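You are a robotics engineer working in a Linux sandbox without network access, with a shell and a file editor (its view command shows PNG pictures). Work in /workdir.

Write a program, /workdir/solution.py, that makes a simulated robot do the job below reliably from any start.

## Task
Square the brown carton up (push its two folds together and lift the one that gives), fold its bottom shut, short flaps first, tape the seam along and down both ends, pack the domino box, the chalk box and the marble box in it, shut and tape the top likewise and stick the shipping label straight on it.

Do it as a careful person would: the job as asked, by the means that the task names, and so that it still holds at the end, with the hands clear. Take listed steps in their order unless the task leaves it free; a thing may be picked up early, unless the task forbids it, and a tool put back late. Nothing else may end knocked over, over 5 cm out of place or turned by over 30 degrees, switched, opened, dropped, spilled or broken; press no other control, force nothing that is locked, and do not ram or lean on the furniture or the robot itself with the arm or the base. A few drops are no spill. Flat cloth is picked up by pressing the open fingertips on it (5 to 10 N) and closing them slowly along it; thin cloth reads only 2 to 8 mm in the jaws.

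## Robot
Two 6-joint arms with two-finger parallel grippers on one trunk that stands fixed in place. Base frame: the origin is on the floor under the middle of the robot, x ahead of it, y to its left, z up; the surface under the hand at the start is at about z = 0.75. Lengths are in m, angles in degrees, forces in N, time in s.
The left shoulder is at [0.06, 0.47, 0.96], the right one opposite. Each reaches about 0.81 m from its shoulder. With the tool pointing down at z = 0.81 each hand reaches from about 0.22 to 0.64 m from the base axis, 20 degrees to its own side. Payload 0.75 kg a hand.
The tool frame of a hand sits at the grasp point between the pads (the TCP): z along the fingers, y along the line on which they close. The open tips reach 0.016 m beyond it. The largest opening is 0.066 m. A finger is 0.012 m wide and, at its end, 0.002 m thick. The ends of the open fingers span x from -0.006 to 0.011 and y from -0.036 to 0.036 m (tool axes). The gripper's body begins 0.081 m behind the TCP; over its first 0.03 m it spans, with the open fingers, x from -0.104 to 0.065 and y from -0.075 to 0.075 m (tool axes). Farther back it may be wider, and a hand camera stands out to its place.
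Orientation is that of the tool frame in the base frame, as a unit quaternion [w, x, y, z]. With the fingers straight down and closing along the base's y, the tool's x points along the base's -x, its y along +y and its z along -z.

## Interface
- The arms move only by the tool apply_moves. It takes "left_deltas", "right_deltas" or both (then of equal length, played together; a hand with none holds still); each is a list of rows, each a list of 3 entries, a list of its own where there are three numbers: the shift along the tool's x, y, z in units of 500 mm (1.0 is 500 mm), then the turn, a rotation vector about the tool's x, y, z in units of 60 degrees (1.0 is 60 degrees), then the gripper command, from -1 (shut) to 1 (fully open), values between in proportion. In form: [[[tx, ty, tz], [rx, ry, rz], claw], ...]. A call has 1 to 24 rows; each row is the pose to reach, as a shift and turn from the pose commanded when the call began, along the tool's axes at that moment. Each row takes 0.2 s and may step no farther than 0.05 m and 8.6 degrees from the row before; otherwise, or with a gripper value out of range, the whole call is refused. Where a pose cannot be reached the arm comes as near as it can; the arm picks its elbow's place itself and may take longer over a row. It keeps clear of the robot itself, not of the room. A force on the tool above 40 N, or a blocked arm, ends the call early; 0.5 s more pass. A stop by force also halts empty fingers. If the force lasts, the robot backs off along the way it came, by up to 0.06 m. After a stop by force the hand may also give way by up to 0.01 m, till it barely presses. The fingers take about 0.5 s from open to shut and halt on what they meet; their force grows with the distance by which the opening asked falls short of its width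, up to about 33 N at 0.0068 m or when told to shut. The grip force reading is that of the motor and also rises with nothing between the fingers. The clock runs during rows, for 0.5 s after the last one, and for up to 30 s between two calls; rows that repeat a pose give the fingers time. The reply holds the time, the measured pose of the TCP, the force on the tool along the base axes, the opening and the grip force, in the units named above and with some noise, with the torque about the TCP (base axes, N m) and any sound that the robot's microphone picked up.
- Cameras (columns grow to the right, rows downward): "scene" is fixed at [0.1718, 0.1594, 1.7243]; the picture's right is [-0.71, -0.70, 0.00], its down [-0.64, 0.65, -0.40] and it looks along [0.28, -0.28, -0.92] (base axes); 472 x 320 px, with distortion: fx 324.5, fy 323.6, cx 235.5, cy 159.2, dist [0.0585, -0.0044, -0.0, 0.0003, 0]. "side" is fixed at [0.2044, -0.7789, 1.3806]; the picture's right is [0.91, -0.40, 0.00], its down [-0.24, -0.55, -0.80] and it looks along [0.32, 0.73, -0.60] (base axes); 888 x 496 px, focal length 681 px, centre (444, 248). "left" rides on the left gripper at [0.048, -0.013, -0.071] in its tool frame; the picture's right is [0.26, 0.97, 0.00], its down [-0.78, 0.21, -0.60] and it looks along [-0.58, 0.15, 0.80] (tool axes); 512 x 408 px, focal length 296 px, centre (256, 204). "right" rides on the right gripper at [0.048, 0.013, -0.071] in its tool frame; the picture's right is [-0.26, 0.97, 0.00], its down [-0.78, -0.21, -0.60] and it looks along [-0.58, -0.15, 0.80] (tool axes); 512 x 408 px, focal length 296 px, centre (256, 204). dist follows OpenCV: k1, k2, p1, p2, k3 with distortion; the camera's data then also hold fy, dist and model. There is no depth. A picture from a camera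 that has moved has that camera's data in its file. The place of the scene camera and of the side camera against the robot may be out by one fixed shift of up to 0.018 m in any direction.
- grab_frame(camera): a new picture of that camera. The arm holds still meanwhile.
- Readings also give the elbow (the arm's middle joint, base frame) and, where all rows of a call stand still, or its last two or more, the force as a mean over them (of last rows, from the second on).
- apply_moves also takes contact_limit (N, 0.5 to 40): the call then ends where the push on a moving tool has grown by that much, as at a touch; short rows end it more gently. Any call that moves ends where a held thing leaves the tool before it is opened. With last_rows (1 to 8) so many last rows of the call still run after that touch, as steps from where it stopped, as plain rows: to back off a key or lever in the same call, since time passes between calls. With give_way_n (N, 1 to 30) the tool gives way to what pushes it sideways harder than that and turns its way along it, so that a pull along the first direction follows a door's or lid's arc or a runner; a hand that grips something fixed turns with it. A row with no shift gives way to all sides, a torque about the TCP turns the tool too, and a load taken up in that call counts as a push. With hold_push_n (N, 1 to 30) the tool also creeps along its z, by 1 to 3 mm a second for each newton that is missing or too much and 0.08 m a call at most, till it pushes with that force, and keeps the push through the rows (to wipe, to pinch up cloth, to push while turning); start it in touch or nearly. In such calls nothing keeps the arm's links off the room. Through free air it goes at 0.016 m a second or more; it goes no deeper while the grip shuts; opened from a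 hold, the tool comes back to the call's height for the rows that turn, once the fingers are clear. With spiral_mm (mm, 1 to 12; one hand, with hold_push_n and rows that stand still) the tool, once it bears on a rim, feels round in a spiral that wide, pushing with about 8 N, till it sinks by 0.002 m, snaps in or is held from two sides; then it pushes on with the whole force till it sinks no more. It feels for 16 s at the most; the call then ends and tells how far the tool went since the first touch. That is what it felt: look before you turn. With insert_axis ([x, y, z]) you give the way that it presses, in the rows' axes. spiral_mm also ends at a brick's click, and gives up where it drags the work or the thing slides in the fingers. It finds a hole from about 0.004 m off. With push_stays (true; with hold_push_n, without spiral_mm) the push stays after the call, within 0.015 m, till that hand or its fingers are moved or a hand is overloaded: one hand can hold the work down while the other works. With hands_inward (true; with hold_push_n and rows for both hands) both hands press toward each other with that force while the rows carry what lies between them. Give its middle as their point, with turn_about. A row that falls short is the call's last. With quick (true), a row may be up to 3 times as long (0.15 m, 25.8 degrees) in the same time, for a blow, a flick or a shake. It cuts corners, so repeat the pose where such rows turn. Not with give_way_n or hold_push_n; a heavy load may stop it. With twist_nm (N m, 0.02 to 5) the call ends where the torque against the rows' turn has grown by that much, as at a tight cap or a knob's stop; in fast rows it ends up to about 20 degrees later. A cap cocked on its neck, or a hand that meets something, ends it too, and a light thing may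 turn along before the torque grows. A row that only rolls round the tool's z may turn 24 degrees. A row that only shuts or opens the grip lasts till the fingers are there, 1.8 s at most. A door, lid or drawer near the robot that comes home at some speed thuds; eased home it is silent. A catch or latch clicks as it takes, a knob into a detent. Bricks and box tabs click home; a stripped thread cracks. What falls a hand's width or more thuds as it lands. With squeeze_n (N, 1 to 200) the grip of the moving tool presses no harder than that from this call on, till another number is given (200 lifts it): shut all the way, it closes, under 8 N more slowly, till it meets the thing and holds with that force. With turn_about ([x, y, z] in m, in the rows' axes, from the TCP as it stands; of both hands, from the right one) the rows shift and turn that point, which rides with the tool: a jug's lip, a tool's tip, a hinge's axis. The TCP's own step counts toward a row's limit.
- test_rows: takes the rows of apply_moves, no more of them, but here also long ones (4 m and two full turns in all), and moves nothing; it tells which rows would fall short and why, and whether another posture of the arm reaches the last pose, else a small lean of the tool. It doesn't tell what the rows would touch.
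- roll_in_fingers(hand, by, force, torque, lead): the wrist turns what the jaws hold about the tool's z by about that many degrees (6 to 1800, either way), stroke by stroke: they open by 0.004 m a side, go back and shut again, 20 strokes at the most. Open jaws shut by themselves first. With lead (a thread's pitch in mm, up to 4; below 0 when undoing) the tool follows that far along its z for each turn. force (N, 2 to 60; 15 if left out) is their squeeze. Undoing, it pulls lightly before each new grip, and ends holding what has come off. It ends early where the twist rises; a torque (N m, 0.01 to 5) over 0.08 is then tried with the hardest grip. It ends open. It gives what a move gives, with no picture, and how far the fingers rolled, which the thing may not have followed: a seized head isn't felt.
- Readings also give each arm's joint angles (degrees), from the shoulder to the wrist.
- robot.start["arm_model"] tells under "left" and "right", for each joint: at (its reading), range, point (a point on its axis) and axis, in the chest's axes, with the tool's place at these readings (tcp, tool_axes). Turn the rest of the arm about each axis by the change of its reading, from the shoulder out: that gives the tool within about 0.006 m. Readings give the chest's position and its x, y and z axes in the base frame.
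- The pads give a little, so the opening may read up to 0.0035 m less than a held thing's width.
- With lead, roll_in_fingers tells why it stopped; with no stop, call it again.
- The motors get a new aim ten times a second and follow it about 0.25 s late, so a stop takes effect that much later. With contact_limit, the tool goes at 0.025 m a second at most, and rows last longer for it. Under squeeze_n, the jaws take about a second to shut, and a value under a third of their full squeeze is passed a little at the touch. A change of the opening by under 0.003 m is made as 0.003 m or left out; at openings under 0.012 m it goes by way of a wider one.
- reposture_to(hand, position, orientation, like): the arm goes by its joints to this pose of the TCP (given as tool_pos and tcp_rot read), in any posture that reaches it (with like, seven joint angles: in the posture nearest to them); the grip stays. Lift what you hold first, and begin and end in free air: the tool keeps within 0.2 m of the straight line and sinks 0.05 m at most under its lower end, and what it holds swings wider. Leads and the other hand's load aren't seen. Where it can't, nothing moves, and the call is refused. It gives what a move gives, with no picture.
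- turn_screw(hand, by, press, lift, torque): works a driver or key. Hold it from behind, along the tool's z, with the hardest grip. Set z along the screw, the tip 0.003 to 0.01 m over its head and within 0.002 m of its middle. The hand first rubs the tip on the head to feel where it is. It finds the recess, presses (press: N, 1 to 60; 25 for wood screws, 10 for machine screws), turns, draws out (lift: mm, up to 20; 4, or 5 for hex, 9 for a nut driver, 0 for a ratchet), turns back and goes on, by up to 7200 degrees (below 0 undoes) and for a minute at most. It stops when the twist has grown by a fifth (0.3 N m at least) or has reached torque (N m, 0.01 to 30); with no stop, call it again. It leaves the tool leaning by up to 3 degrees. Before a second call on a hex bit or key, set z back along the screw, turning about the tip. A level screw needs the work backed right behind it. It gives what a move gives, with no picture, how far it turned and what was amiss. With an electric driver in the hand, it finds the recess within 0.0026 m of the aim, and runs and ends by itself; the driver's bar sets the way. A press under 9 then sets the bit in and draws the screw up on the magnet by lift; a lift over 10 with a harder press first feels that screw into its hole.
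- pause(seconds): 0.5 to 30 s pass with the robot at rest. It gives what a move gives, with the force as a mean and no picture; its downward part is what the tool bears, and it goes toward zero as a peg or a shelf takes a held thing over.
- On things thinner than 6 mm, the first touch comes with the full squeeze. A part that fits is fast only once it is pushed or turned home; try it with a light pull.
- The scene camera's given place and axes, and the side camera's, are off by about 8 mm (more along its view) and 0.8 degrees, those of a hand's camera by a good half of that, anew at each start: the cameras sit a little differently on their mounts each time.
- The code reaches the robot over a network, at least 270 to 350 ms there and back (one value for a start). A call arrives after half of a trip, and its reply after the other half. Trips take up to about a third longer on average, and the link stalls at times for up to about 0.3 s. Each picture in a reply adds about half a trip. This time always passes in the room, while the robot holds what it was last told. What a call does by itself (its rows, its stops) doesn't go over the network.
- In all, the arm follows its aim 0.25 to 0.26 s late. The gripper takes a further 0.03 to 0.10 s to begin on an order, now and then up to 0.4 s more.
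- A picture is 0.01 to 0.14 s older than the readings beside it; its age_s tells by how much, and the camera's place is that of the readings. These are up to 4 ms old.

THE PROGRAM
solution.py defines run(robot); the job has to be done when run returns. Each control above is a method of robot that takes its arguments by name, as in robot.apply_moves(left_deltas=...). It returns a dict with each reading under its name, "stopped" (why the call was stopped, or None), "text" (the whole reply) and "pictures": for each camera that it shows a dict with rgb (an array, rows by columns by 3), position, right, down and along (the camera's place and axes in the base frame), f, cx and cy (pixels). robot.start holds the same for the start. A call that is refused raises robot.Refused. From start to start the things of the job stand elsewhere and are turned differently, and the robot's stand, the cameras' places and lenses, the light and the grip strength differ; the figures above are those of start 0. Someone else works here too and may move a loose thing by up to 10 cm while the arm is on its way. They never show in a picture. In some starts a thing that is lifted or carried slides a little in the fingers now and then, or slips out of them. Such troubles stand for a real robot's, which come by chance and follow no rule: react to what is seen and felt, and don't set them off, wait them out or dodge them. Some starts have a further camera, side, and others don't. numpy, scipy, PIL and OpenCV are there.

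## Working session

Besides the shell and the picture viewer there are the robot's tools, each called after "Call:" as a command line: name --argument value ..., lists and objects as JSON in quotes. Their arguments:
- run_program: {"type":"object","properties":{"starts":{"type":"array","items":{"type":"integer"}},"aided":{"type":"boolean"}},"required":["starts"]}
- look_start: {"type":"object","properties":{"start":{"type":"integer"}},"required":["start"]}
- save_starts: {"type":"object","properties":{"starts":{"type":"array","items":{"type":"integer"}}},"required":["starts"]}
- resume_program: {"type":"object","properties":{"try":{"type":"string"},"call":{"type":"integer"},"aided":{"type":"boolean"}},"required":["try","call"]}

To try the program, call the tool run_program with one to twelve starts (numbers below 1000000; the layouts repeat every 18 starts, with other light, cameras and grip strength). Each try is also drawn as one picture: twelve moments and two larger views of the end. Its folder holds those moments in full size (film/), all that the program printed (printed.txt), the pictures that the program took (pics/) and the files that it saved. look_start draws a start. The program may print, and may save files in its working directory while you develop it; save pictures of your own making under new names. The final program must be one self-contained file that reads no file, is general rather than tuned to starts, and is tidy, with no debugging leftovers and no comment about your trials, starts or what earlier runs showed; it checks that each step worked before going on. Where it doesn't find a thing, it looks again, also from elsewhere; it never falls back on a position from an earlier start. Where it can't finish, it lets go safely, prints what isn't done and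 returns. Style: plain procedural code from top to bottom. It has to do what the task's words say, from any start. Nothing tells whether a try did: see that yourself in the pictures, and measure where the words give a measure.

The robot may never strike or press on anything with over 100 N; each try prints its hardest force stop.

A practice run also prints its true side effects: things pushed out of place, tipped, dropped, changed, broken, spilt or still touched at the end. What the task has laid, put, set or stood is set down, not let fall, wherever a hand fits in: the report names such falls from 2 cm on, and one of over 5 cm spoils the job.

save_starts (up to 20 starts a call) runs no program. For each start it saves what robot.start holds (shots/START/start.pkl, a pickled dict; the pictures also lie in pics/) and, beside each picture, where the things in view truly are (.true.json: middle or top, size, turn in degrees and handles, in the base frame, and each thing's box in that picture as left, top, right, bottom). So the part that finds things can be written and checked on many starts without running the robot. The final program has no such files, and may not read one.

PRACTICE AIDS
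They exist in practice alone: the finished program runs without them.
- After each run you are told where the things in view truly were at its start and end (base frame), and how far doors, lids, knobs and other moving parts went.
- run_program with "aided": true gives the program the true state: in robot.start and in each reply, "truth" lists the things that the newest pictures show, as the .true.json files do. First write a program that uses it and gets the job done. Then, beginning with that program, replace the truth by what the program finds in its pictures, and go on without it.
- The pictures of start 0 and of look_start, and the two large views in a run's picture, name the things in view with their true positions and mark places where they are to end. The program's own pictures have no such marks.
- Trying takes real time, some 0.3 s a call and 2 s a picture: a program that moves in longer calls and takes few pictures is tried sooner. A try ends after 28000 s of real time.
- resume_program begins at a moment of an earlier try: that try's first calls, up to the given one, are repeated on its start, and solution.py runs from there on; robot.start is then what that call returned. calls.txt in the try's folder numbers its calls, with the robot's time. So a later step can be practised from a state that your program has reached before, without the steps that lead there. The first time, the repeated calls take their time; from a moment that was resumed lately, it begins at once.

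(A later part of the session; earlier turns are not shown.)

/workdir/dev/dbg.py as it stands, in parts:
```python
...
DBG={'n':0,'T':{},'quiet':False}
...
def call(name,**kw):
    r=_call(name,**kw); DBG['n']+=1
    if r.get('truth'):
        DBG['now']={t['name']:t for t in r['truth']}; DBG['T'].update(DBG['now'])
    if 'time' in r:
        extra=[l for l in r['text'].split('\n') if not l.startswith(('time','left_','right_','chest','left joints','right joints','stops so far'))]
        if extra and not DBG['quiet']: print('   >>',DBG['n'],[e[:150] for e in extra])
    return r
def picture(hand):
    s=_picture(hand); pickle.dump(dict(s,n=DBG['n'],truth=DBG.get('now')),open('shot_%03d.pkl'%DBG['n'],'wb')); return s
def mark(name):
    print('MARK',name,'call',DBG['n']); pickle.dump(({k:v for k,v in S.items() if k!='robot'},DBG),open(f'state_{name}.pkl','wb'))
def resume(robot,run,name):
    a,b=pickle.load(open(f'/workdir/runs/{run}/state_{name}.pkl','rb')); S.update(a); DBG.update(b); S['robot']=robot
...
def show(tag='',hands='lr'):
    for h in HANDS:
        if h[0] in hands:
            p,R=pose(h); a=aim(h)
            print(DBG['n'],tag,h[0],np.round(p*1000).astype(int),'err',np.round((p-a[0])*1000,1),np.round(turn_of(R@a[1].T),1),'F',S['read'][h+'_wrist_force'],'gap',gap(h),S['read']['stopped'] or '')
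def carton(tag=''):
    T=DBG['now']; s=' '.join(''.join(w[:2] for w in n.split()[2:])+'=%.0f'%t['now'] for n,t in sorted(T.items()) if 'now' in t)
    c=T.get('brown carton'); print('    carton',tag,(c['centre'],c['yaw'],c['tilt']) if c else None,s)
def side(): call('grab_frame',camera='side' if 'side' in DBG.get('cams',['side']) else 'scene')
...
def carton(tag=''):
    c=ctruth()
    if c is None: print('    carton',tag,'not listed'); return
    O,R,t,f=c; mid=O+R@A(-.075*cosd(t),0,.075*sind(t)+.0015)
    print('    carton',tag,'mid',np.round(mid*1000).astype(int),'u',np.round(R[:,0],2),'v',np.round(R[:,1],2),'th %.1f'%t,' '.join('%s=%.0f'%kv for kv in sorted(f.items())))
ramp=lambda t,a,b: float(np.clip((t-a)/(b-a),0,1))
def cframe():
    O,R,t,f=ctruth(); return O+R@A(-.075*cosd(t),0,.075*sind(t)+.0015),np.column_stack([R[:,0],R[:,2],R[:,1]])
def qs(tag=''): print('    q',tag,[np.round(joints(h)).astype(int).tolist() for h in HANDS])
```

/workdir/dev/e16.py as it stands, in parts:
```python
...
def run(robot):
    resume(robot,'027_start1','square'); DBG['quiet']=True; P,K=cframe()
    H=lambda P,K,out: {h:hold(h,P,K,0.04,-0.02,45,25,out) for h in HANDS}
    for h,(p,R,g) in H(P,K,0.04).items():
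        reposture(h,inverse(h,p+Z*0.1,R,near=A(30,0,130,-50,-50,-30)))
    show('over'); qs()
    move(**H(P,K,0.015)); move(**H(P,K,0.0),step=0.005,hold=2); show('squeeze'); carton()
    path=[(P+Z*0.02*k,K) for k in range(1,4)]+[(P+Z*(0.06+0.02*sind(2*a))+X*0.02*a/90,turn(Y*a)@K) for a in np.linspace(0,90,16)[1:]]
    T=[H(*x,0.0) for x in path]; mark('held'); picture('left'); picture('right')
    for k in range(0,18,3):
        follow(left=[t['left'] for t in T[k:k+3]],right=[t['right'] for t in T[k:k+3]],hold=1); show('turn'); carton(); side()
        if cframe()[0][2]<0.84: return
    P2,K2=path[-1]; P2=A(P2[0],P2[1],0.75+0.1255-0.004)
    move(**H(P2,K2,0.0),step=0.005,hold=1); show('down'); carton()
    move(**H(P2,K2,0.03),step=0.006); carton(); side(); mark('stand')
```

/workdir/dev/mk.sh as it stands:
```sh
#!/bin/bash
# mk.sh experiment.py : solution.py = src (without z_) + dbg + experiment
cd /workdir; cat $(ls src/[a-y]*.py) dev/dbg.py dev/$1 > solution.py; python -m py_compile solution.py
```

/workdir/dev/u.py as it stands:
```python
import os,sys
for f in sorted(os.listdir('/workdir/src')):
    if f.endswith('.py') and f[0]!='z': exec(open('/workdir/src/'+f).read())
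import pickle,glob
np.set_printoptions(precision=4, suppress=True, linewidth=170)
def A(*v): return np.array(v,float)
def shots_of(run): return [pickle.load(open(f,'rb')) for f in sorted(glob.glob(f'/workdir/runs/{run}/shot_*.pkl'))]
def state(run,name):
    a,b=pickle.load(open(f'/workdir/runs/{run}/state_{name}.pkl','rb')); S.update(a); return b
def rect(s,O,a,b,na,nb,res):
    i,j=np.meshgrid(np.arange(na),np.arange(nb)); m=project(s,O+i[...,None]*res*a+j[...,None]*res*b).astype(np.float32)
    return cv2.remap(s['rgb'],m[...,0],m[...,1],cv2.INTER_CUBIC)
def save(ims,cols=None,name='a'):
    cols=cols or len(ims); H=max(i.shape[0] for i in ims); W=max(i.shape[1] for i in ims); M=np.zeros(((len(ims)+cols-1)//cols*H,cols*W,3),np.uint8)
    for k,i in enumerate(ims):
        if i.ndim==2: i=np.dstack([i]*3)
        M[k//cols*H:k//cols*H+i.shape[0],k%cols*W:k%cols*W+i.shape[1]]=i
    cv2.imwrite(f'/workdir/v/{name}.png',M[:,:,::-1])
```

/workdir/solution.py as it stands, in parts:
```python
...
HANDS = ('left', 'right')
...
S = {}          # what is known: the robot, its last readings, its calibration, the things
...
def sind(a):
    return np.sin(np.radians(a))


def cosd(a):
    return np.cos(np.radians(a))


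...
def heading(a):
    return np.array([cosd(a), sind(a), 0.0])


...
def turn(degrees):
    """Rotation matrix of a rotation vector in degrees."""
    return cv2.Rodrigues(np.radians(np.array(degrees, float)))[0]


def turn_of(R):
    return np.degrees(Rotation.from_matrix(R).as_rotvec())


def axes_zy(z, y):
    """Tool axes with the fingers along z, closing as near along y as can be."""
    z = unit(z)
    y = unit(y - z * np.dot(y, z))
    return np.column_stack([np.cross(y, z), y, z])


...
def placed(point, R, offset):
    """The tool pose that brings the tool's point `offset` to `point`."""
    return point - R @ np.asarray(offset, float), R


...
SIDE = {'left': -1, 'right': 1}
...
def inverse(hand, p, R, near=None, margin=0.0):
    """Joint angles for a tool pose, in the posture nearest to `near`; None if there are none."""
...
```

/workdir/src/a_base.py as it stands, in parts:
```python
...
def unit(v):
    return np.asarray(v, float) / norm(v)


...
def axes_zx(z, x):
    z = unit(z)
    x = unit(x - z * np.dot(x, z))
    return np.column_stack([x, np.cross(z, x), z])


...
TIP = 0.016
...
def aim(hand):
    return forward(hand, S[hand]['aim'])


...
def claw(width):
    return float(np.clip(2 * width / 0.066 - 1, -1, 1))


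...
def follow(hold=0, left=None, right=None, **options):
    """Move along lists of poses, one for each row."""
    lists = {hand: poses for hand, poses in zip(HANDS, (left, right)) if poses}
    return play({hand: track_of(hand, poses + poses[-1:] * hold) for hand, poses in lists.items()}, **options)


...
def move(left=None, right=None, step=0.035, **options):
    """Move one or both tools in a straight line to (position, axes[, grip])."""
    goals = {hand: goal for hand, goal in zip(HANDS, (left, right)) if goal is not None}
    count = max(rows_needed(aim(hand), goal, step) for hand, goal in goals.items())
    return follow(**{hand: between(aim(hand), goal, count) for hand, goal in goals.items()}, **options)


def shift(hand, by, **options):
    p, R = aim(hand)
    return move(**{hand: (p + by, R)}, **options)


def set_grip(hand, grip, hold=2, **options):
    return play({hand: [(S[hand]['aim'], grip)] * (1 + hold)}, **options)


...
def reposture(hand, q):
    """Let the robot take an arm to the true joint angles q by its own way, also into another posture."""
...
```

View /workdir/v/all_scene_0.png

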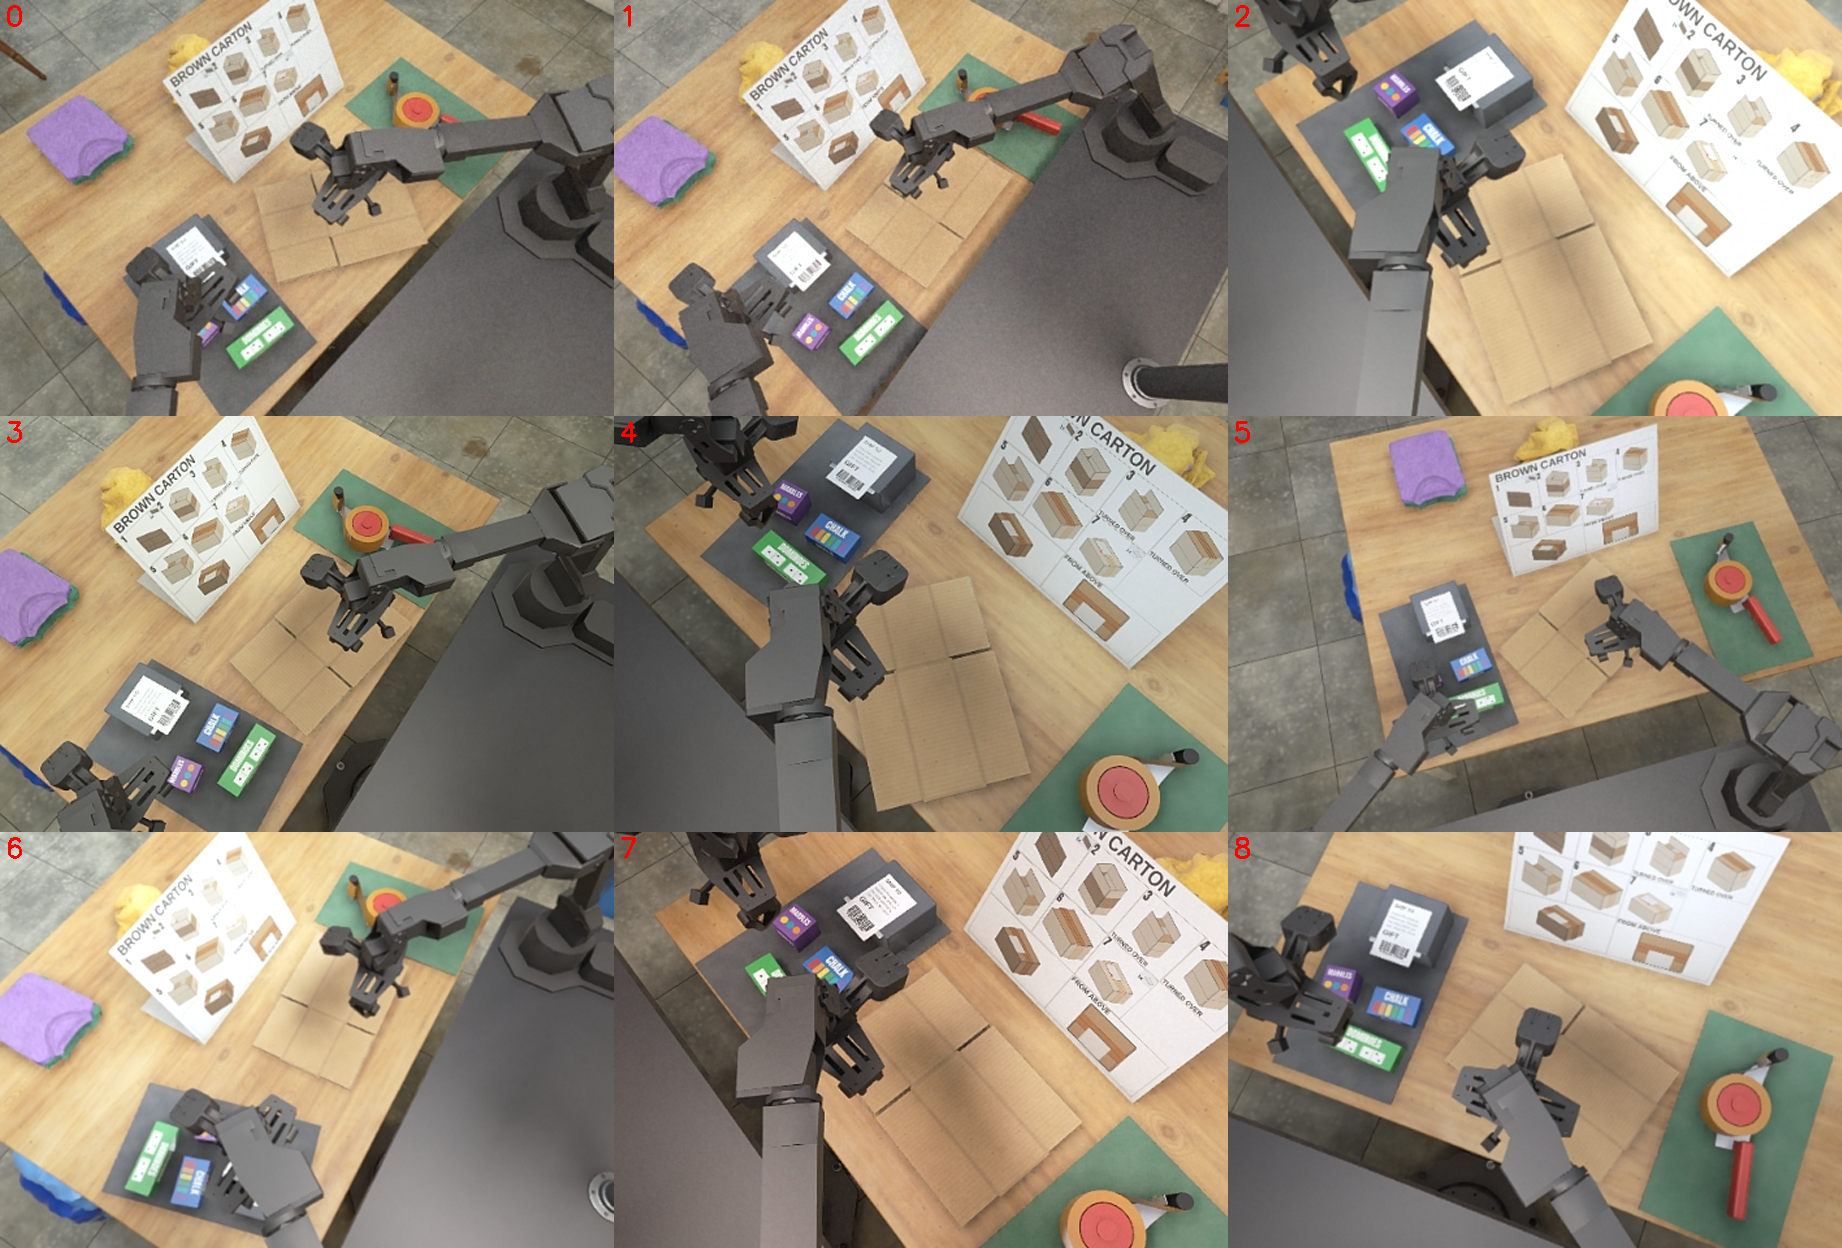

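```bash
cd /workdir; cat > /tmp/p1.py <<'E'
exec(open('/workdir/dev/u.py').read())
state('027_start1','square')
print({h:np.round(S[h]['aim']) for h in HANDS})
C=A(.366,-.102,.829); K=np.column_stack([Y,Z,X])
def path(h,al,pitch,sy,C1,yaw):
    s=SIDE[h]; z=(K[:,2]*cosd(al)+s*K[:,0]*sind(al))*cosd(pitch)-Z*sind(pitch)
    R=axes_zy(z,sy*Z); p=C+K@A(0,.0765,-.1035)
    spin=turn_of(turn(Z*yaw)@turn(Y*90)); out=[]
    for f in np.linspace(0,1,9):
        T=turn(spin*f); c=C+(C1-C)*f; c[2]=.79+np.abs((T@K)[2])@A(.1135,.0785,.1255)
        out.append((c+T@(p-C),T@R))
    return [(p,R)]+out
for h,yaw in(('left',90),('right',-90)):
  for al in(20,45):
    for sy in(1,-1):
      for near in(A(30,0,130,-50,-50,-30),A(30,0,130,50,50,30),A(30,0,130,-50,50,30),A(30,0,130,50,-50,30)):
        q=near; Q=[]
        for p,R in path(h,al,10,sy,A(.39,-.11,0),yaw):
            q=inverse(h,p,R,near=q)
            if q is None: break
            Q.append(q)
        if q is not None:
            Q=np.array(Q)
            if np.abs(np.diff(Q,axis=0)).max()<45: print(h,al,sy,np.round(Q[0]),np.round(Q[-1]),'min|q5|',np.abs(Q[:,4]).min().round())
def gunR(n,t):
    a=-Z*cosd(n)+t*sind(n); b=-Z*sind(n)-t*cosd(n); return np.column_stack([-a,b,np.cross(-a,b)])
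ROLLER=A(-.1895,-.0335,-.004)
for xc,yc in((.38,-.1),(.45,-.15),(.5,-.28),(.5,-.08)):
  for ya in(150,165,180,195,210):
    t=heading(ya); c=A(xc,yc,.865); q=A(30,0,100,0,-60,90); s=''
    for d,dz,n in((-.126,-.055,8),(-.126,.012,0),(0,.012,-20),(.126,.012,-55),(.126,-.055,-58)):
        p,R=placed(c+t*d+Z*dz,gunR(n,t),ROLLER); q=inverse('right',p,R,near=q)
        if q is None: s+=' none'; break
        s+=' '+str(np.round(q).astype(int).tolist())
    print(xc,yc,ya,s.replace(', ',','))
E
python /tmp/p1.py; cat runs/011_start7/solution.py | tail -32 | cut -c1-220
```

```text
{'left': array([ 36.,  10., 109.,  57.,  45., -91.]), 'right': array([ 28.,  -1., 106.,   0.,  75., 118.])}
left 45 1 [  82.   38.   99.   52.  -48. -123.] [  68.   31.   64.  139.  -61. -103.] min|q5| 45.0
left 45 1 [  82.   38.   99. -128.   48.   57.] [ 68.  31.  64. -41.  61.  77.] min|q5| 45.0
left 45 1 [  82.   38.   99. -128.   48.   57.] [ 68.  31.  64. -41.  61.  77.] min|q5| 45.0
left 45 1 [  82.   38.   99.   52.  -48. -123.] [  68.   31.   64.  139.  -61. -103.] min|q5| 45.0
left 45 -1 [ 82.  38.  99.  52. -48.  57.] [ 68.  31.  64. 139. -61.  77.] min|q5| 45.0
left 45 -1 [ 82.  38.  99.  52. -48.  57.] [ 68.  31.  64. 139. -61.  77.] min|q5| 45.0
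left 45 -1 [ 82.  38.  99.  52. -48.  57.] [ 68.  31.  64. 139. -61.  77.] min|q5| 45.0
left 45 -1 [ 82.  38.  99.  52. -48.  57.] [ 68.  31.  64. 139. -61.  77.] min|q5| 45.0
right 20 1 [ 87.  23. 132.  73. -71.  66.] [ 43.   1.  99. 173. -58.  44.] min|q5| 58.0
right 20 1 [ 87.  23. 132.  73. -71.  66.] [ 43.   1.  99. 173. -58.  44.] min|q5| 58.0
right 20 1 [  87.   23.  132. -107.   71. -114.] [  43.    1.   99.   -7.   58. -136.] min|q5| 58.0
right 20 1 [ 87.  23. 132.  73. -71.  66.] [ 43.   1.  99. 173. -58.  44.] min|q5| 58.0
right 20 -1 [  87.   23.  132.   73.  -71. -114.] [  43.    1.   99.  173.  -58. -136.] min|q5| 58.0
right 20 -1 [  87.   23.  132. -107.   71.   66.] [43.  1. 99. -7. 58. 44.] min|q5| 58.0
right 20 -1 [  87.   23.  132. -107.   71.   66.] [43.  1. 99. -7. 58. 44.] min|q5| 58.0
right 20 -1 [  87.   23.  132.   73.  -71. -114.] [  43.    1.   99.  173.  -58. -136.] min|q5| 58.0
right 45 1 [ 75.  18. 145.  32. -65.  81.] [ 52.  -5. 116. 135. -39.  76.] min|q5| 39.0
right 45 1 [ 75.  18. 145.  32. -65.  81.] [ 52.  -5. 116. 135. -39.  76.] min|q5| 39.0
right 45 1 [  75.   18.  145. -148.   65.  -99.] [  52.   -5.  116.  -45.   39. -104.] min|q5| 39.0
right 45 1 [ 75.  18. 145.  32. -65.  81.] [ 52.  -5. 116. 135. -39.  76.] min|q5| 39.0
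right 45 -1 [ 75.  18. 145.  32. -65. -99.] [  52.   -5.  116.  135.  -39. -104.] min|q5| 39.0
right 45 -1 [ 75.  18. 145.  32. -65. -99.] [  52.   -5.  116.  135.  -39. -104.] min|q5| 39.0
right 45 -1 [  75.   18.  145. -148.   65.   81.] [ 52.  -5. 116. -45.  39.  76.] min|q5| 39.0
right 45 -1 [ 75.  18. 145.  32. -65. -99.] [  52.   -5.  116.  135.  -39. -104.] min|q5| 39.0
0.38 -0.1 150  [16,26,109,-54,-59,-137] [19,14,110,-57,-52,-136] [48,0,130,-18,-41,174] [91,14,124,39,-55,100] [92,27,124,35,-66,106]
0.38 -0.1 165  [17,36,90,110,65,58] [18,25,93,107,61,58] [39,2,127,131,52,16] [86,3,142,14,-55,117] [88,19,142,13,-72,118]
0.38 -0.1 180  [19,48,67,98,73,72] [20,37,73,97,71,70] [31,7,120,110,66,28] [72,-7,155,158,59,-43] [74,15,156,163,81,-55]
0.38 -0.1 195  [23,66,31,91,82,91] [23,51,45,91,82,83] [27,14,110,97,80,35] [44,-11,158,115,75,-26] [45,14,161,120,87,-53]
0.38 -0.1 210  none
0.45 -0.15 150  [7,34,93,115,61,54] [9,23,96,112,56,54] [32,4,125,140,47,10] [77,8,133,21,-54,112] [78,23,134,20,-68,114]
0.45 -0.15 165  [9,46,71,101,69,69] [10,35,76,99,66,67] [24,8,120,117,60,25] [67,-2,148,170,56,-49] [68,17,149,173,76,-56]
0.45 -0.15 180  [12,62,38,92,78,88] [13,49,49,92,77,81] [19,14,111,101,74,34] [44,-8,156,129,68,-30] [46,14,158,135,84,-52]
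0.45 -0.15 195  none
0.45 -0.15 210  none
0.5 -0.28 150  [-8,42,77,101,71,67] [-7,32,82,99,69,65] [7,4,125,115,62,25] [53,-6,153,171,57,-50] [55,15,155,175,80,-57]
0.5 -0.28 165  [-5,56,50,93,80,81] [-4,44,59,92,80,77] [2,11,115,100,77,33] [27,-13,160,127,69,-29] [29,13,163,134,87,-55]
0.5 -0.28 180  none
0.5 -0.28 195  none
0.5 -0.28 210  none
0.5 -0.08 150  [14,44,73,114,52,62] [16,35,76,110,47,61] [37,16,107,142,40,11] [72,19,115,17,-46,113] [73,31,116,15,-57,113]
0.5 -0.08 165  [15,62,38,96,60,86] [16,50,47,95,59,81] [30,20,102,118,53,29] [63,10,131,165,52,-45] [64,23,132,168,66,-53]
0.5 -0.08 180  none
0.5 -0.08 195  none
0.5 -0.08 210  none
        if h[0] in hands:
            p,R=pose(h); a=aim(h)
            print(DBG['n'],tag,h[0],np.round(p*1000).astype(int),'err',np.round((p-a[0])*1000,1),np.round(turn_of(R@a[1].T),1),'F',S['read'][h+'_wrist_force'],'gap',gap(h),S['read']['stopped'] or '')
def carton(tag=''):
    T=DBG['now']; s=' '.join(''.join(w[:2] for w in n.split()[2:])+'=%.0f'%t['now'] for n,t in sorted(T.items()) if 'now' in t)
    c=T.get('brown carton'); print('    carton',tag,(c['centre'],c['yaw'],c['tilt']) if c else None,s)
def side(): call('grab_frame',camera='side' if 'side' in DBG.get('cams',['side']) else 'scene')
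def fixcal():
    for h in HANDS: S[h]['friction']=np.ones(6)
def look_pose(hand,eye,target,down):
    Rc=axes_zy(np.array(target)-np.array(eye),np.array(down,float))@turn([-10,0,0]); R=Rc@S[hand]['mount'][1].T
    return np.array(eye)-R@S[hand]['mount'][0],R
DOWN=np.diag([-1.,1,-1])
def A(*v): return np.array(v,float)
def gun():
    g=DBG['now'].get('red tape gun')
    if not g: print('   no gun'); return
    p,R=pose('right'); c=R.T@(g['centre']-p); hd=R.T@(g['handles'][0]-p); d=c-hd
    print('    gun',g['centre'],g['tilt'],'in tool',np.round(c*1000),np.round(hd*1000),'pivot %.0f inplane %.0f'%(np.degrees(np.arctan2(d[2],-d[0])),np.degrees(np.arcsin(d[1]/norm(d)))-10.3),'grip',S['read']['right_grasp
GA=-0.048
ROLLER=A(-(0.1415-GA),-0.0335,-0.004)
def gunR(n,t):
    a=-Z*cosd(n)+t*sind(n); b=-Z*sind(n)-t*cosd(n); return np.column_stack([-a,b,np.cross(-a,b)])
def run(robot):
    resume(robot,'010_start7','up')
    R=gunR(-35,-X); Q=A(0.55,-0.22,0.761+0.012)
    L=axes_zx(-Z-Y*0.9,Y); H=A(0.45,-0.07,0.761)
    swing(left=placed(H+Z*0.04,L,(0,0,TIP))); move(left=placed(H-Z*0.002,L,(0,0,TIP)),step=0.015)
    move(right=placed(Q+Z*0.03,R,ROLLER)); show('over'); gun(); picture('left'); mark('over')
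    move(right=placed(Q-Z*0.004,R,ROLLER),step=0.01); show('press'); gun(); picture('left'); mark('press')
    shift('right',-X*0.05,step=0.01); show('pull'); gun(); picture('left')
    shift('right',-X*0.08,step=0.01); show('pull'); gun(); picture('left'); picture('right'); side(); mark('pulled'); carton()
```

```bash
cd /workdir
cat >> dev/dbg.py <<'E'
BOX=A(.1135,.0785,.1255)
def turned_path(C,K,C1,K1,lift=0.035,n=18):
    spin=turn_of(K1@K.T); out=[(C+Z*lift*f,K) for f in(.3,.65,1)]
    for f in np.linspace(0,1,n)[1:]:
        T=turn(spin*f)@K; c=C+(C1-C)*f; c[2]=.75+lift+np.abs(T[2])@BOX; out.append((c,T))
    return out
E
cat > dev/e18.py <<'E'
def run(robot):
    resume(robot,'027_start1','square'); DBG['quiet']=False; C,K=cframe(); h='right'
    z=(K[:,2]*cosd(25)+K[:,0]*sind(25))*cosd(8)-Z*sind(8); R=axes_zy(z,-Z); p=C+K@A(0,.0765,-.1075)
    reposture(h,inverse(h,p-z*0.05+Z*0.06,R,near=A(87,23,132,-107,71,66))); show('over','r'); qs()
    move(right=(p-z*0.05,R,claw(0.04))); move(right=(p,R),step=0.015,hold=1); show('in','r'); picture(h)
    set_grip(h,-1,hold=4); show('grip','r'); carton(); C,K=cframe(); p,R=aim(h); rel=K.T@(p-C),K.T@R
    u=heading(-20); K1=np.column_stack([u,np.cross(-Z,u),-Z]); C1=A(.40,-.11,.75+.1255)
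    P=[(c+k@rel[0],k@rel[1]) for c,k in turned_path(C,K,C1,K1)]
    for a,b in((0,3),(3,11),(11,20)):
        follow(right=P[a:b],hold=1); show('turn','r'); carton(); side()
    move(right=(C1+K1@rel[0]-Z*0.001,K1@rel[1]),step=0.008,hold=1); show('down','r'); carton()
    set_grip(h,claw(0.03)); carton(); shift(h,Z*0.08); carton(); side(); qs(); mark('stand')
E
dev/mk.sh e18.py
```

```text
(no output)
```

Call:
resume_program --try "027_start1" --call 71 --aided true

```text
start 1: the program ran to its end; ended at 143 s after 15 calls; force stops 0; side effects: none; picture: runs/031_start1/film.png
truly, at the start (base frame, m): domino box middle [0.273, 0.247, 0.773], turned -98.0 degrees; brown carton inside top [0.317, -0.008, 0.828], turned -90.0 degrees; chalk box middle [0.361, 0.214, 0.77], turned -91.0 degrees; marble box middle [0.375, 0.323, 0.778], turned -87.0 degrees; shipping label middle [0.487, 0.228, 0.831], turned -95.0 degrees; brown carton left wall middle [0.362, 0.027, 0.758], turned to 2.0 degrees (shut 90.0, open 0.0); brown carton front bottom flap middle [0.273, -0.009, 0.752], turned to 0.0 degrees (shut 90.0, open 0.0); brown carton left bottom flap middle [0.277, 0.027, 0.758], turned to 0.0 degrees (shut 90.0, open 0.0); brown carton back wall middle [0.363, -0.158, 0.761], turned to 178.0 degrees (shut 90.0, open 0.0); brown carton front top flap middle [0.451, -0.008, 0.752], turned to 0.0 degrees (shut 90.0, open 0.0); brown carton left top flap middle [0.447, 0.028, 0.758], turned to 0.0 degrees (shut 90.0, open 0.0); brown carton back bottom flap middle [0.274, -0.158, 0.761], turned to 0.0 degrees (shut 90.0, open 0.0); brown carton back top flap middle [0.452, -0.157, 0.761], turned to 0.0 degrees (shut 90.0, open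 0.0); black packing board middle [0.391, 0.272, 0.753], turned -95.0 degrees; brown carton right wall middle [0.363, -0.193, 0.754], turned to 2.0 degrees (shut 90.0, open 0.0); brown carton right bottom flap middle [0.278, -0.194, 0.754], turned to -0.0 degrees (shut 90.0, open 0.0)
truly, at the end (base frame, m): brown carton middle [0.422, -0.016, 0.876], turned 164.0 degrees; domino box middle [0.273, 0.247, 0.773], turned -98.0 degrees; brown carton inside top [0.401, -0.09, 0.921], turned 164.0 degrees; chalk box middle [0.361, 0.214, 0.77], turned -91.0 degrees; marble box middle [0.375, 0.323, 0.778], turned -87.0 degrees; shipping label middle [0.487, 0.228, 0.831], turned -95.0 degrees; brown carton back bottom flap middle [0.376, -0.164, 0.965], turned to -1.4 degrees (shut 90.0, open 0.0); brown carton front bottom flap middle [0.422, -0.017, 0.965], turned to 0.2 degrees (shut 90.0, open 0.0); brown carton right bottom flap middle [0.292, -0.058, 0.961], turned to 0.0 degrees (shut 90.0, open 0.0); brown carton left bottom flap middle [0.506, -0.122, 0.961], turned to -0.0 degrees (shut 90.0, open 0.0); brown carton back wall middle [0.376, -0.163, 0.876], turned to 91.2 degrees (shut 90.0, open 0.0); brown carton right wall middle [0.292, -0.058, 0.876], turned to 88.8 degrees (shut 90.0, open 0.0); brown carton left wall middle [0.506, -0.122, 0.876], turned to 88.8 degrees (shut 90.0, open 0.0); brown carton front top flap middle [0.422, -0.017, 0.788], turned to 0.6 degrees (shut 90.0, open 0.0); brown carton right top flap middle [0.292, -0.058, 0.792], turned to -0.0 degrees (shut 90.0, open 0.0); label feeder middle [0.513, 0.226, 0.793], turned -95.0 degrees
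truly, parts that move: brown carton left wall turns from 90 (shut) to 0 (open) degrees: 2 at the start, 2 to 92 on the way, 88.8 at the end; brown carton front bottom flap turns from 90 (shut) to 0 (open) degrees: 0 at the start, 0 to 0.2 on the way, 0.2 at the end; brown carton left bottom flap turns from 90 (shut) to 0 (open) degrees: 0 at the start, 0 to 0 on the way, -0 at the end; brown carton back wall turns from 90 (shut) to 0 (open) degrees: 178 at the start, 45.1 to 178 on the way, 91.2 at the end; brown carton front top flap turns from 90 (shut) to 0 (open) degrees: 0 at the start, 0 to 0.6 on the way, 0.6 at the end; brown carton left top flap turns from 90 (shut) to 0 (open) degrees: 0 at the start, 0 to 0 on the way, 0 at the end; brown carton back bottom flap turns from 90 (shut) to 0 (open) degrees: 0 at the start, -2.2 to 0.6 on the way, -1.4 at the end; brown carton back top flap turns from 90 (shut) to 0 (open) degrees: 0 at the start, 0 to 0.4 on the way, 0.4 at the end
72 over r [ 215 -121  979] err [1.3 1.  6.7] [ 1.8  0.3 -0.9] F [0.8, 0.6, 2.7] gap 0.03 
    q  [[36, 8, 109, 56, 45, -89], [96, 7, 137, -101, 73, 57]]
74 in r [ 258 -100  906] err [-1.3  1.1  0.6] [ 0.2  0.2 -0.2] F [-0.4, -5.4, 3.6] gap 0.0399 
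76 grip r [258 -98 906] err [-0.4  2.7  1.1] [ 0.5  0.1 -0.2] F [0.1, -3.8, 4.0] gap 0.0031 
    carton  mid [ 367 -101  829] u [0.01 1.   0.  ] v [ 1.   -0.01  0.  ] th 92.0 babo=-2 bat=0 fbo=0 lbo=-0 lt=0 rbo=0 rt=-0
77 turn r [ 260 -100  938] err [ 0.8  1.2 -1.7] [ 0.2  0.2 -0.7] F [0.2, 4.6, -6.1] gap 0.0024 
    carton  mid [ 356 -104  850] u [ 0.01  1.   -0.05] v [ 0.99 -0.02 -0.14] th 89.5 babo=1 bat=0 fbo=0 lbo=-0 lt=0 rbo=0 rt=-0
79 turn r [ 321 -116 1076] err [-1.5 -0.3 -2.9] [-0.1  0.3 -0.3] F [-0.5, 1.0, -5.0] gap 0.0024 
    carton  mid [364 -92 954] u [0.7  0.61 0.37] v [ 0.64 -0.32 -0.7 ] th 89.2 babo=1 bat=0 fbo=0 ft=1 lbo=-0 lt=0 rbo=0
81 turn r [ 373 -181 1017] err [-0.5  1.  -1.1] [-0.1  0.5 -0.1] F [4.9, 6.5, 0.3] gap 0.0024 
    carton  mid [395 -90 918] u [ 0.96 -0.28  0.01] v [ 0.03  0.08 -1.  ] th 89.2 babo=-2 bat=0 fbo=0 ft=1 lbo=-0 rbo=0 rt=-0
83 down r [ 374 -181  983] err [0.7 0.5 0.9] [ 0.2 -0.2 -0.1] F [0.8, 0.3, 5.0] gap 0.0024 
    carton  mid [397 -91 884] u [ 0.96 -0.29  0.02] v [ 0.04  0.08 -1.  ] th 89.2 babo=-2 bat=0 fbo=0 ft=1 lbo=-0 lt=0 rbo=0
    carton  mid [399 -89 876] u [ 0.96 -0.28  0.  ] v [ 0. -0. -1.] th 88.8 babo=-1 bat=0 fbo=0 lbo=-0 lt=0 rbo=0 rt=-0
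    carton  mid [399 -90 876] u [ 0.96 -0.28 -0.  ] v [-0.  0. -1.] th 88.8 babo=-1 fbo=0 ft=1 lbo=-0 rbo=0 rt=-0
    q  [[36, 7, 109, 56, 45, -89], [52, 2, 92, -22, 72, 75]]
MARK stand call 86
```

```bash
cd /workdir
cat > dev/e19.py <<'E'
def short_pose(C,out,phi,yaw,r=0.05,lean=None):
    lean=28-18*ramp(phi,10,110) if lean is None else lean
    hinge=C+out*0.1118+Z*0.047; d=Z*cosd(phi)-out*sind(phi); n=out*cosd(phi)+Z*sind(phi)
    z=-Z*cosd(lean)-out*sind(lean); R=turn(z*yaw)@axes_zx(z,-out)
    return (*placed(hinge+d*r+n*(0.002+0.004*abs(cosd(phi))),R,(0.002,0,TIP)),-1.0)
def run(robot):
    resume(robot,'031_start1','stand'); DBG['quiet']=False; C,K=cframe(); u=K[:,0]
    P=lambda phi,**k: dict(left=short_pose(C,-u,phi,YL,**k),right=short_pose(C,u,phi,YR,**k))
    up={h:(p+Z*0.06,R,g) for h,(p,R,g) in P(-25).items()}
    for h in HANDS:
        reposture(h,inverse(h,*up[h][:2],near=A(30,0,90,0,90,0)))
    move(**up); move(**P(-20),step=0.02); show('ready'); qs(); side()
    def arc(a,b,d,**k):
        T=[P(x) for x in np.linspace(a,b,int(abs(b-a)/d)+1)[1:]]; follow(left=[t['left'] for t in T],right=[t['right'] for t in T],**k)
    arc(-20,30,5,hold=1); show('30'); carton()
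    arc(30,90,6,hold=1); show('90'); carton(); side()
    arc(90,30,6,hold=1); show('30'); carton()
    arc(30,130,6,hold=1); show('130'); carton(); side(); mark('s130')
    arc(130,60,6,hold=1); show('60'); carton()
    arc(60,130,6,hold=1); call('pause',seconds=8); carton()
    arc(130,60,6,hold=1); show('60'); carton(); side(); mark('short')
YL,YR=40,40
E
cat > /tmp/p2.py <<'E'
exec(open('/workdir/dev/u.py').read()); ramp=lambda t,a,b: float(np.clip((t-a)/(b-a),0,1))
exec(open('/workdir/dev/e19.py').read())
C=A(.399,-.09,.876); u=unit([.96,-.28,0])
for h,o in(('left',-u),('right',u)):
    for yaw in(-40,40):
        print(h,yaw,[(lambda q: None if q is None else np.round(q).astype(int).tolist())(inverse(h,*short_pose(C,o,phi,yaw)[:2],near=A(30,0,90,0,90,0))) for phi in(-25,45,130)])
E
python /tmp/p2.py
```

```text
left -40 [[78, 31, 64, -26, 72, -73], [70, 43, 42, -18, 82, -85], [66, 55, 30, -8, 88, -90]]
left 40 [[78, 31, 65, -26, 72, -153], [70, 42, 44, -18, 81, -165], [66, 54, 32, -8, 87, -170]]
right -40 [None, None, [38, 49, 42, 8, 95, 15]]
right 40 [None, None, [38, 48, 43, 8, 94, 95]]
```

```bash
cd /workdir; cat >> dev/dbg.py <<'E'
def short_pose(C,out,phi,yaw,r=0.05,lean=None):
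    lean=30-16*ramp(phi,10,110) if lean is None else lean
    hinge=C+out*0.1118+Z*0.047; d=Z*cosd(phi)-out*sind(phi); n=out*cosd(phi)+Z*sind(phi)
    z=-Z*cosd(lean)-out*sind(lean); R=turn(z*yaw)@axes_zx(z,-out)
    return (*placed(hinge+d*r+n*(0.002+0.004*abs(cosd(phi))),R,(0.002,0,TIP)),-1.0)
def arcs(P,a,b,d,**k):
    T=[P(x) for x in np.linspace(a,b,int(abs(b-a)/d)+1)[1:]]; follow(**{h:[t[h] for t in T] for h in T[0]},**k)
E
cat > dev/e19.py <<'E'
def run(robot):
    resume(robot,'027_start1','square'); DBG['quiet']=False; C,K=cframe(); h='right'
    z=(K[:,2]*cosd(25)+K[:,0]*sind(25))*cosd(5)-Z*sind(5); R=axes_zy(z,-Z); p=C+K@A(0,.0765,-.1075)
    reposture(h,inverse(h,p-z*0.05+Z*0.06,R,near=A(87,23,132,-107,71,66)))
    move(right=(p-z*0.05,R,claw(0.04))); move(right=(p,R),step=0.015,hold=1)
    set_grip(h,-1,hold=4); rel=A(0,.0765,-.1075),K.T@axes_zy(z*A(1,1,0),-Z)
    K1=np.column_stack([Y,X,-Z]); C1=A(.39,-.10,.75+.1255)
    follow(right=[(c+k@rel[0],k@rel[1]) for c,k in turned_path(C,K,C1,K1,n=14)])
    move(right=(C1+K1@rel[0]-Z*0.001,K1@rel[1]),step=0.008,hold=1); show('down','r'); carton()
    set_grip(h,claw(0.03)); shift(h,Z*0.08); carton(); qs(); mark('stand')
    C,K=cframe(); u=K[:,0]
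    P=lambda phi,**k: dict(left=short_pose(C,u,phi,-40,**k),right=short_pose(C,-u,phi,40,**k))
    up={h:(p+Z*0.07,R,g) for h,(p,R,g) in P(-25).items()}
    for h in HANDS:
        reposture(h,inverse(h,*up[h][:2],near=A(30,0,90,0,90,0)))
    move(**up); move(**P(-20),step=0.02); show('ready'); qs(); side()
    arcs(P,-20,30,5,hold=1); show('30'); carton()
    arcs(P,30,90,6,hold=1); show('90'); carton(); side()
    arcs(P,90,30,6,hold=1); show('30'); carton()
    arcs(P,30,130,6,hold=1); show('130'); carton(); side(); mark('s130')
    arcs(P,130,60,6,hold=1); show('60'); carton()
    arcs(P,60,130,6,hold=1); call('pause',seconds=8); carton()
    arcs(P,130,60,6,hold=1); show('60'); carton(); side(); mark('short')
E
dev/mk.sh e19.py
```

```text
(no output)
```

Call:
resume_program --try "027_start1" --call 71 --aided true

```text
start 1: the program ran to its end; ended at 175 s after 24 calls; force stops 0; side effects: parcel right bottom is still touched; parcel left bottom is still touched; picture: runs/032_start1/film.png
truly, at the start (base frame, m): domino box middle [0.273, 0.247, 0.773], turned -98.0 degrees; brown carton inside top [0.317, -0.008, 0.828], turned -90.0 degrees; chalk box middle [0.361, 0.214, 0.77], turned -91.0 degrees; marble box middle [0.375, 0.323, 0.778], turned -87.0 degrees; shipping label middle [0.487, 0.228, 0.831], turned -95.0 degrees; brown carton left wall middle [0.362, 0.027, 0.758], turned to 2.0 degrees (shut 90.0, open 0.0); brown carton front bottom flap middle [0.273, -0.009, 0.752], turned to 0.0 degrees (shut 90.0, open 0.0); brown carton left bottom flap middle [0.277, 0.027, 0.758], turned to 0.0 degrees (shut 90.0, open 0.0); brown carton back wall middle [0.363, -0.158, 0.761], turned to 178.0 degrees (shut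 90.0, open 0.0); brown carton front top flap middle [0.451, -0.008, 0.752], turned to 0.0 degrees (shut 90.0, open 0.0); brown carton left top flap middle [0.447, 0.028, 0.758], turned to 0.0 degrees (shut 90.0, open 0.0); brown carton back bottom flap middle [0.274, -0.158, 0.761], turned to 0.0 degrees (shut 90.0, open 0.0); brown carton back top flap middle [0.452, -0.157, 0.761], turned to 0.0 degrees (shut 90.0, open 0.0); black packing board middle [0.391, 0.272, 0.753], turned -95.0 degrees; brown carton right wall middle [0.363, -0.193, 0.754], turned to 2.0 degrees (shut 90.0, open 0.0); brown carton right bottom flap middle [0.278, -0.194, 0.754], turned to -0.0 degrees (shut 90.0, open 0.0)
truly, at the end (base frame, m): brown carton middle [0.318, -0.048, 0.876], turned -91.0 degrees; domino box middle [0.273, 0.247, 0.773], turned -98.0 degrees; brown carton inside top [0.395, -0.05, 0.921], turned -91.0 degrees; chalk box middle [0.361, 0.214, 0.77], turned -91.0 degrees; marble box middle [0.375, 0.323, 0.778], turned -87.0 degrees; shipping label middle [0.487, 0.228, 0.831], turned -95.0 degrees; brown carton right bottom flap middle [0.393, -0.151, 0.959], turned to 22.0 degrees (shut 90.0, open 0.0); brown carton left bottom flap middle [0.395, 0.028, 0.9], turned to 127.4 degrees (shut 90.0, open 0.0); brown carton left wall middle [0.397, 0.059, 0.876], turned to 87.2 degrees (shut 90.0, open 0.0); brown carton back wall middle [0.471, -0.058, 0.876], turned to 92.8 degrees (shut 90.0, open 0.0); brown carton right wall middle [0.392, -0.165, 0.876], turned to 87.2 degrees (shut 90.0, open 0.0); brown carton front bottom flap middle [0.318, -0.048, 0.965], turned to 0.2 degrees (shut 90.0, open 0.0); brown carton left top flap middle [0.397, 0.059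, 0.792], turned to 0.0 degrees (shut 90.0, open 0.0); brown carton front top flap middle [0.319, -0.048, 0.788], turned to 1.1 degrees (shut 90.0, open 0.0); brown carton back bottom flap middle [0.471, -0.058, 0.965], turned to 0.6 degrees (shut 90.0, open 0.0); brown carton back top flap middle [0.471, -0.058, 0.788], turned to 0.6 degrees (shut 90.0, open 0.0)
truly, parts that move: brown carton left wall turns from 90 (shut) to 0 (open) degrees: 2 at the start, 2 to 89.1 on the way, 87.2 at the end; brown carton front bottom flap turns from 90 (shut) to 0 (open) degrees: 0 at the start, 0 to 0.2 on the way, 0.2 at the end; brown carton left bottom flap turns from 90 (shut) to 0 (open) degrees: 0 at the start, 0 to 127.4 on the way, 127.4 at the end; brown carton back wall turns from 90 (shut) to 0 (open) degrees: 178 at the start, 45.1 to 178 on the way, 92.8 at the end; brown carton front top flap turns from 90 (shut) to 0 (open) degrees: 0 at the start, 0 to 1.4 on the way, 1.1 at the end; brown carton left top flap turns from 90 (shut) to 0 (open) degrees: 0 at the start, 0 to 0 on the way, 0 at the end; brown carton back bottom flap turns from 90 (shut) to 0 (open) degrees: 0 at the start, -1.8 to 0.6 on the way, 0.6 at the end; brown carton back top flap turns from 90 (shut) to 0 (open) degrees: 0 at the start, 0 to 0.6 on the way, 0.6 at the end
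 lt=0 rbo=24 rt=-0
   >> 86 ['left hand out of reach, approached as far as the arm can: row 2 (row 2: joint 6 at its end (1 is at the shoulder); short by 0.007 m and 2.0 degrees)']
86 90 l [399  -2 978] err [10.1 29.8 37.7] [-9.4 -1.2  0.1] F [-6.4, 12.5, -0.8] gap 0.0 
86 90 r [ 393 -195  978] err [  3.7 -27.3  37.5] [ 7.2 -0.2 -0.6] F [-6.6, -9.6, -1.7] gap 0.0 
    carton  mid [393 -97 876] u [0.03 1.   0.  ] v [ 0.  0. -1.] th 89.1 babo=1 bat=0 fbo=0 lbo=30 lt=0 rbo=37 rt=-0
88 30 l [ 397   34 1027] err [ 8.9 34.1 44.2] [-10.7  -1.9  -0.1] F [7.5, -7.2, 1.2] gap 0.0 
88 30 r [ 392 -229 1017] err [  2.2 -29.5  34.4] [7.7 0.2 0.3] F [7.4, 2.4, 0.1] gap 0.0 
    carton  mid [392 -93 876] u [0.03 1.   0.  ] v [-0.  0. -1.] th 88.5 babo=1 bat=1 fbo=0 lbo=13 lt=0 rbo=17 rt=-0
   >> 89 ['left hand out of reach, approached as far as the arm can: row 13 (row 13: joint 6 at its end (1 is at the shoulder); short by 0.005 m and 1.0 degrees)']
89 130 l [398  -7 976] err [ 9.5 16.8 65.7] [-12.1  -1.9  -1.1] F [0.5, 2.6, 6.1] gap 0.0 
89 130 r [ 392 -189  966] err [  2.3 -13.5  56.2] [ 8.2 -0.4  0. ] F [-3.8, -4.9, 5.0] gap 0.0 
    carton  mid [392 -93 876] u [0.03 1.   0.  ] v [-0.  0. -1.] th 88.5 babo=1 bat=1 fbo=0 lbo=40 lt=0 rbo=47 rt=-0
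MARK s130 call 90
   >> 91 ['left hand out of reach, approached as far as the arm can: row 2 (row 2: joint 6 at its end (1 is at the shoulder); short by 0.007 m and 1.0 degrees)']
91 60 l [396 -12 948] err [  7.6  10.  -17.8] [-1.8 -0.2 -1.5] F [-5.5, 8.9, 3.4] gap 0.0 
91 60 r [ 393 -188  975] err [ 3.2 -9.9  8.6] [-0.6 -0.5 -0.3] F [-4.2, -5.8, -2.3] gap 0.0 
    carton  mid [393 -87 878] u [ 0.02  1.   -0.02] v [-0.   -0.02 -1.  ] th 88.7 babo=1 fbo=0 ft=1 lbo=75 lt=0 rbo=38 rt=-0
   >> 92 ['left hand out of reach, approached as far as the arm can: row 2 (row 2: joint 6 at its end (1 is at the shoulder); short by 0.007 m and 2.0 degrees)']
    carton  mid [394 -62 876] u [0.02 1.   0.  ] v [-0.  0. -1.] th 87.2 babo=1 bat=1 fbo=0 ft=1 lbo=115 lt=0 rbo=33
   >> 94 ['left hand out of reach, approached as far as the arm can: row 2 (row 2: joint 6 at its end (1 is at the shoulder); short by 0.007 m and 1.0 degrees)']
94 60 l [390 -15 881] err [  1.2   7.1 -85. ] [ 4.   3.7 -2.9] F [-6.1, 8.7, 1.6] gap 0.0 
94 60 r [ 393 -171  969] err [3.8 6.7 3.3] [-3.2 -0.1 -0.1] F [-3.7, -3.7, -2.6] gap 0.0 
    carton  mid [394 -53 876] u [0.02 1.   0.  ] v [-0.  0. -1.] th 87.2 babo=1 bat=1 fbo=0 ft=1 lbo=127 lt=0 rbo=22
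MARK short call 95
```

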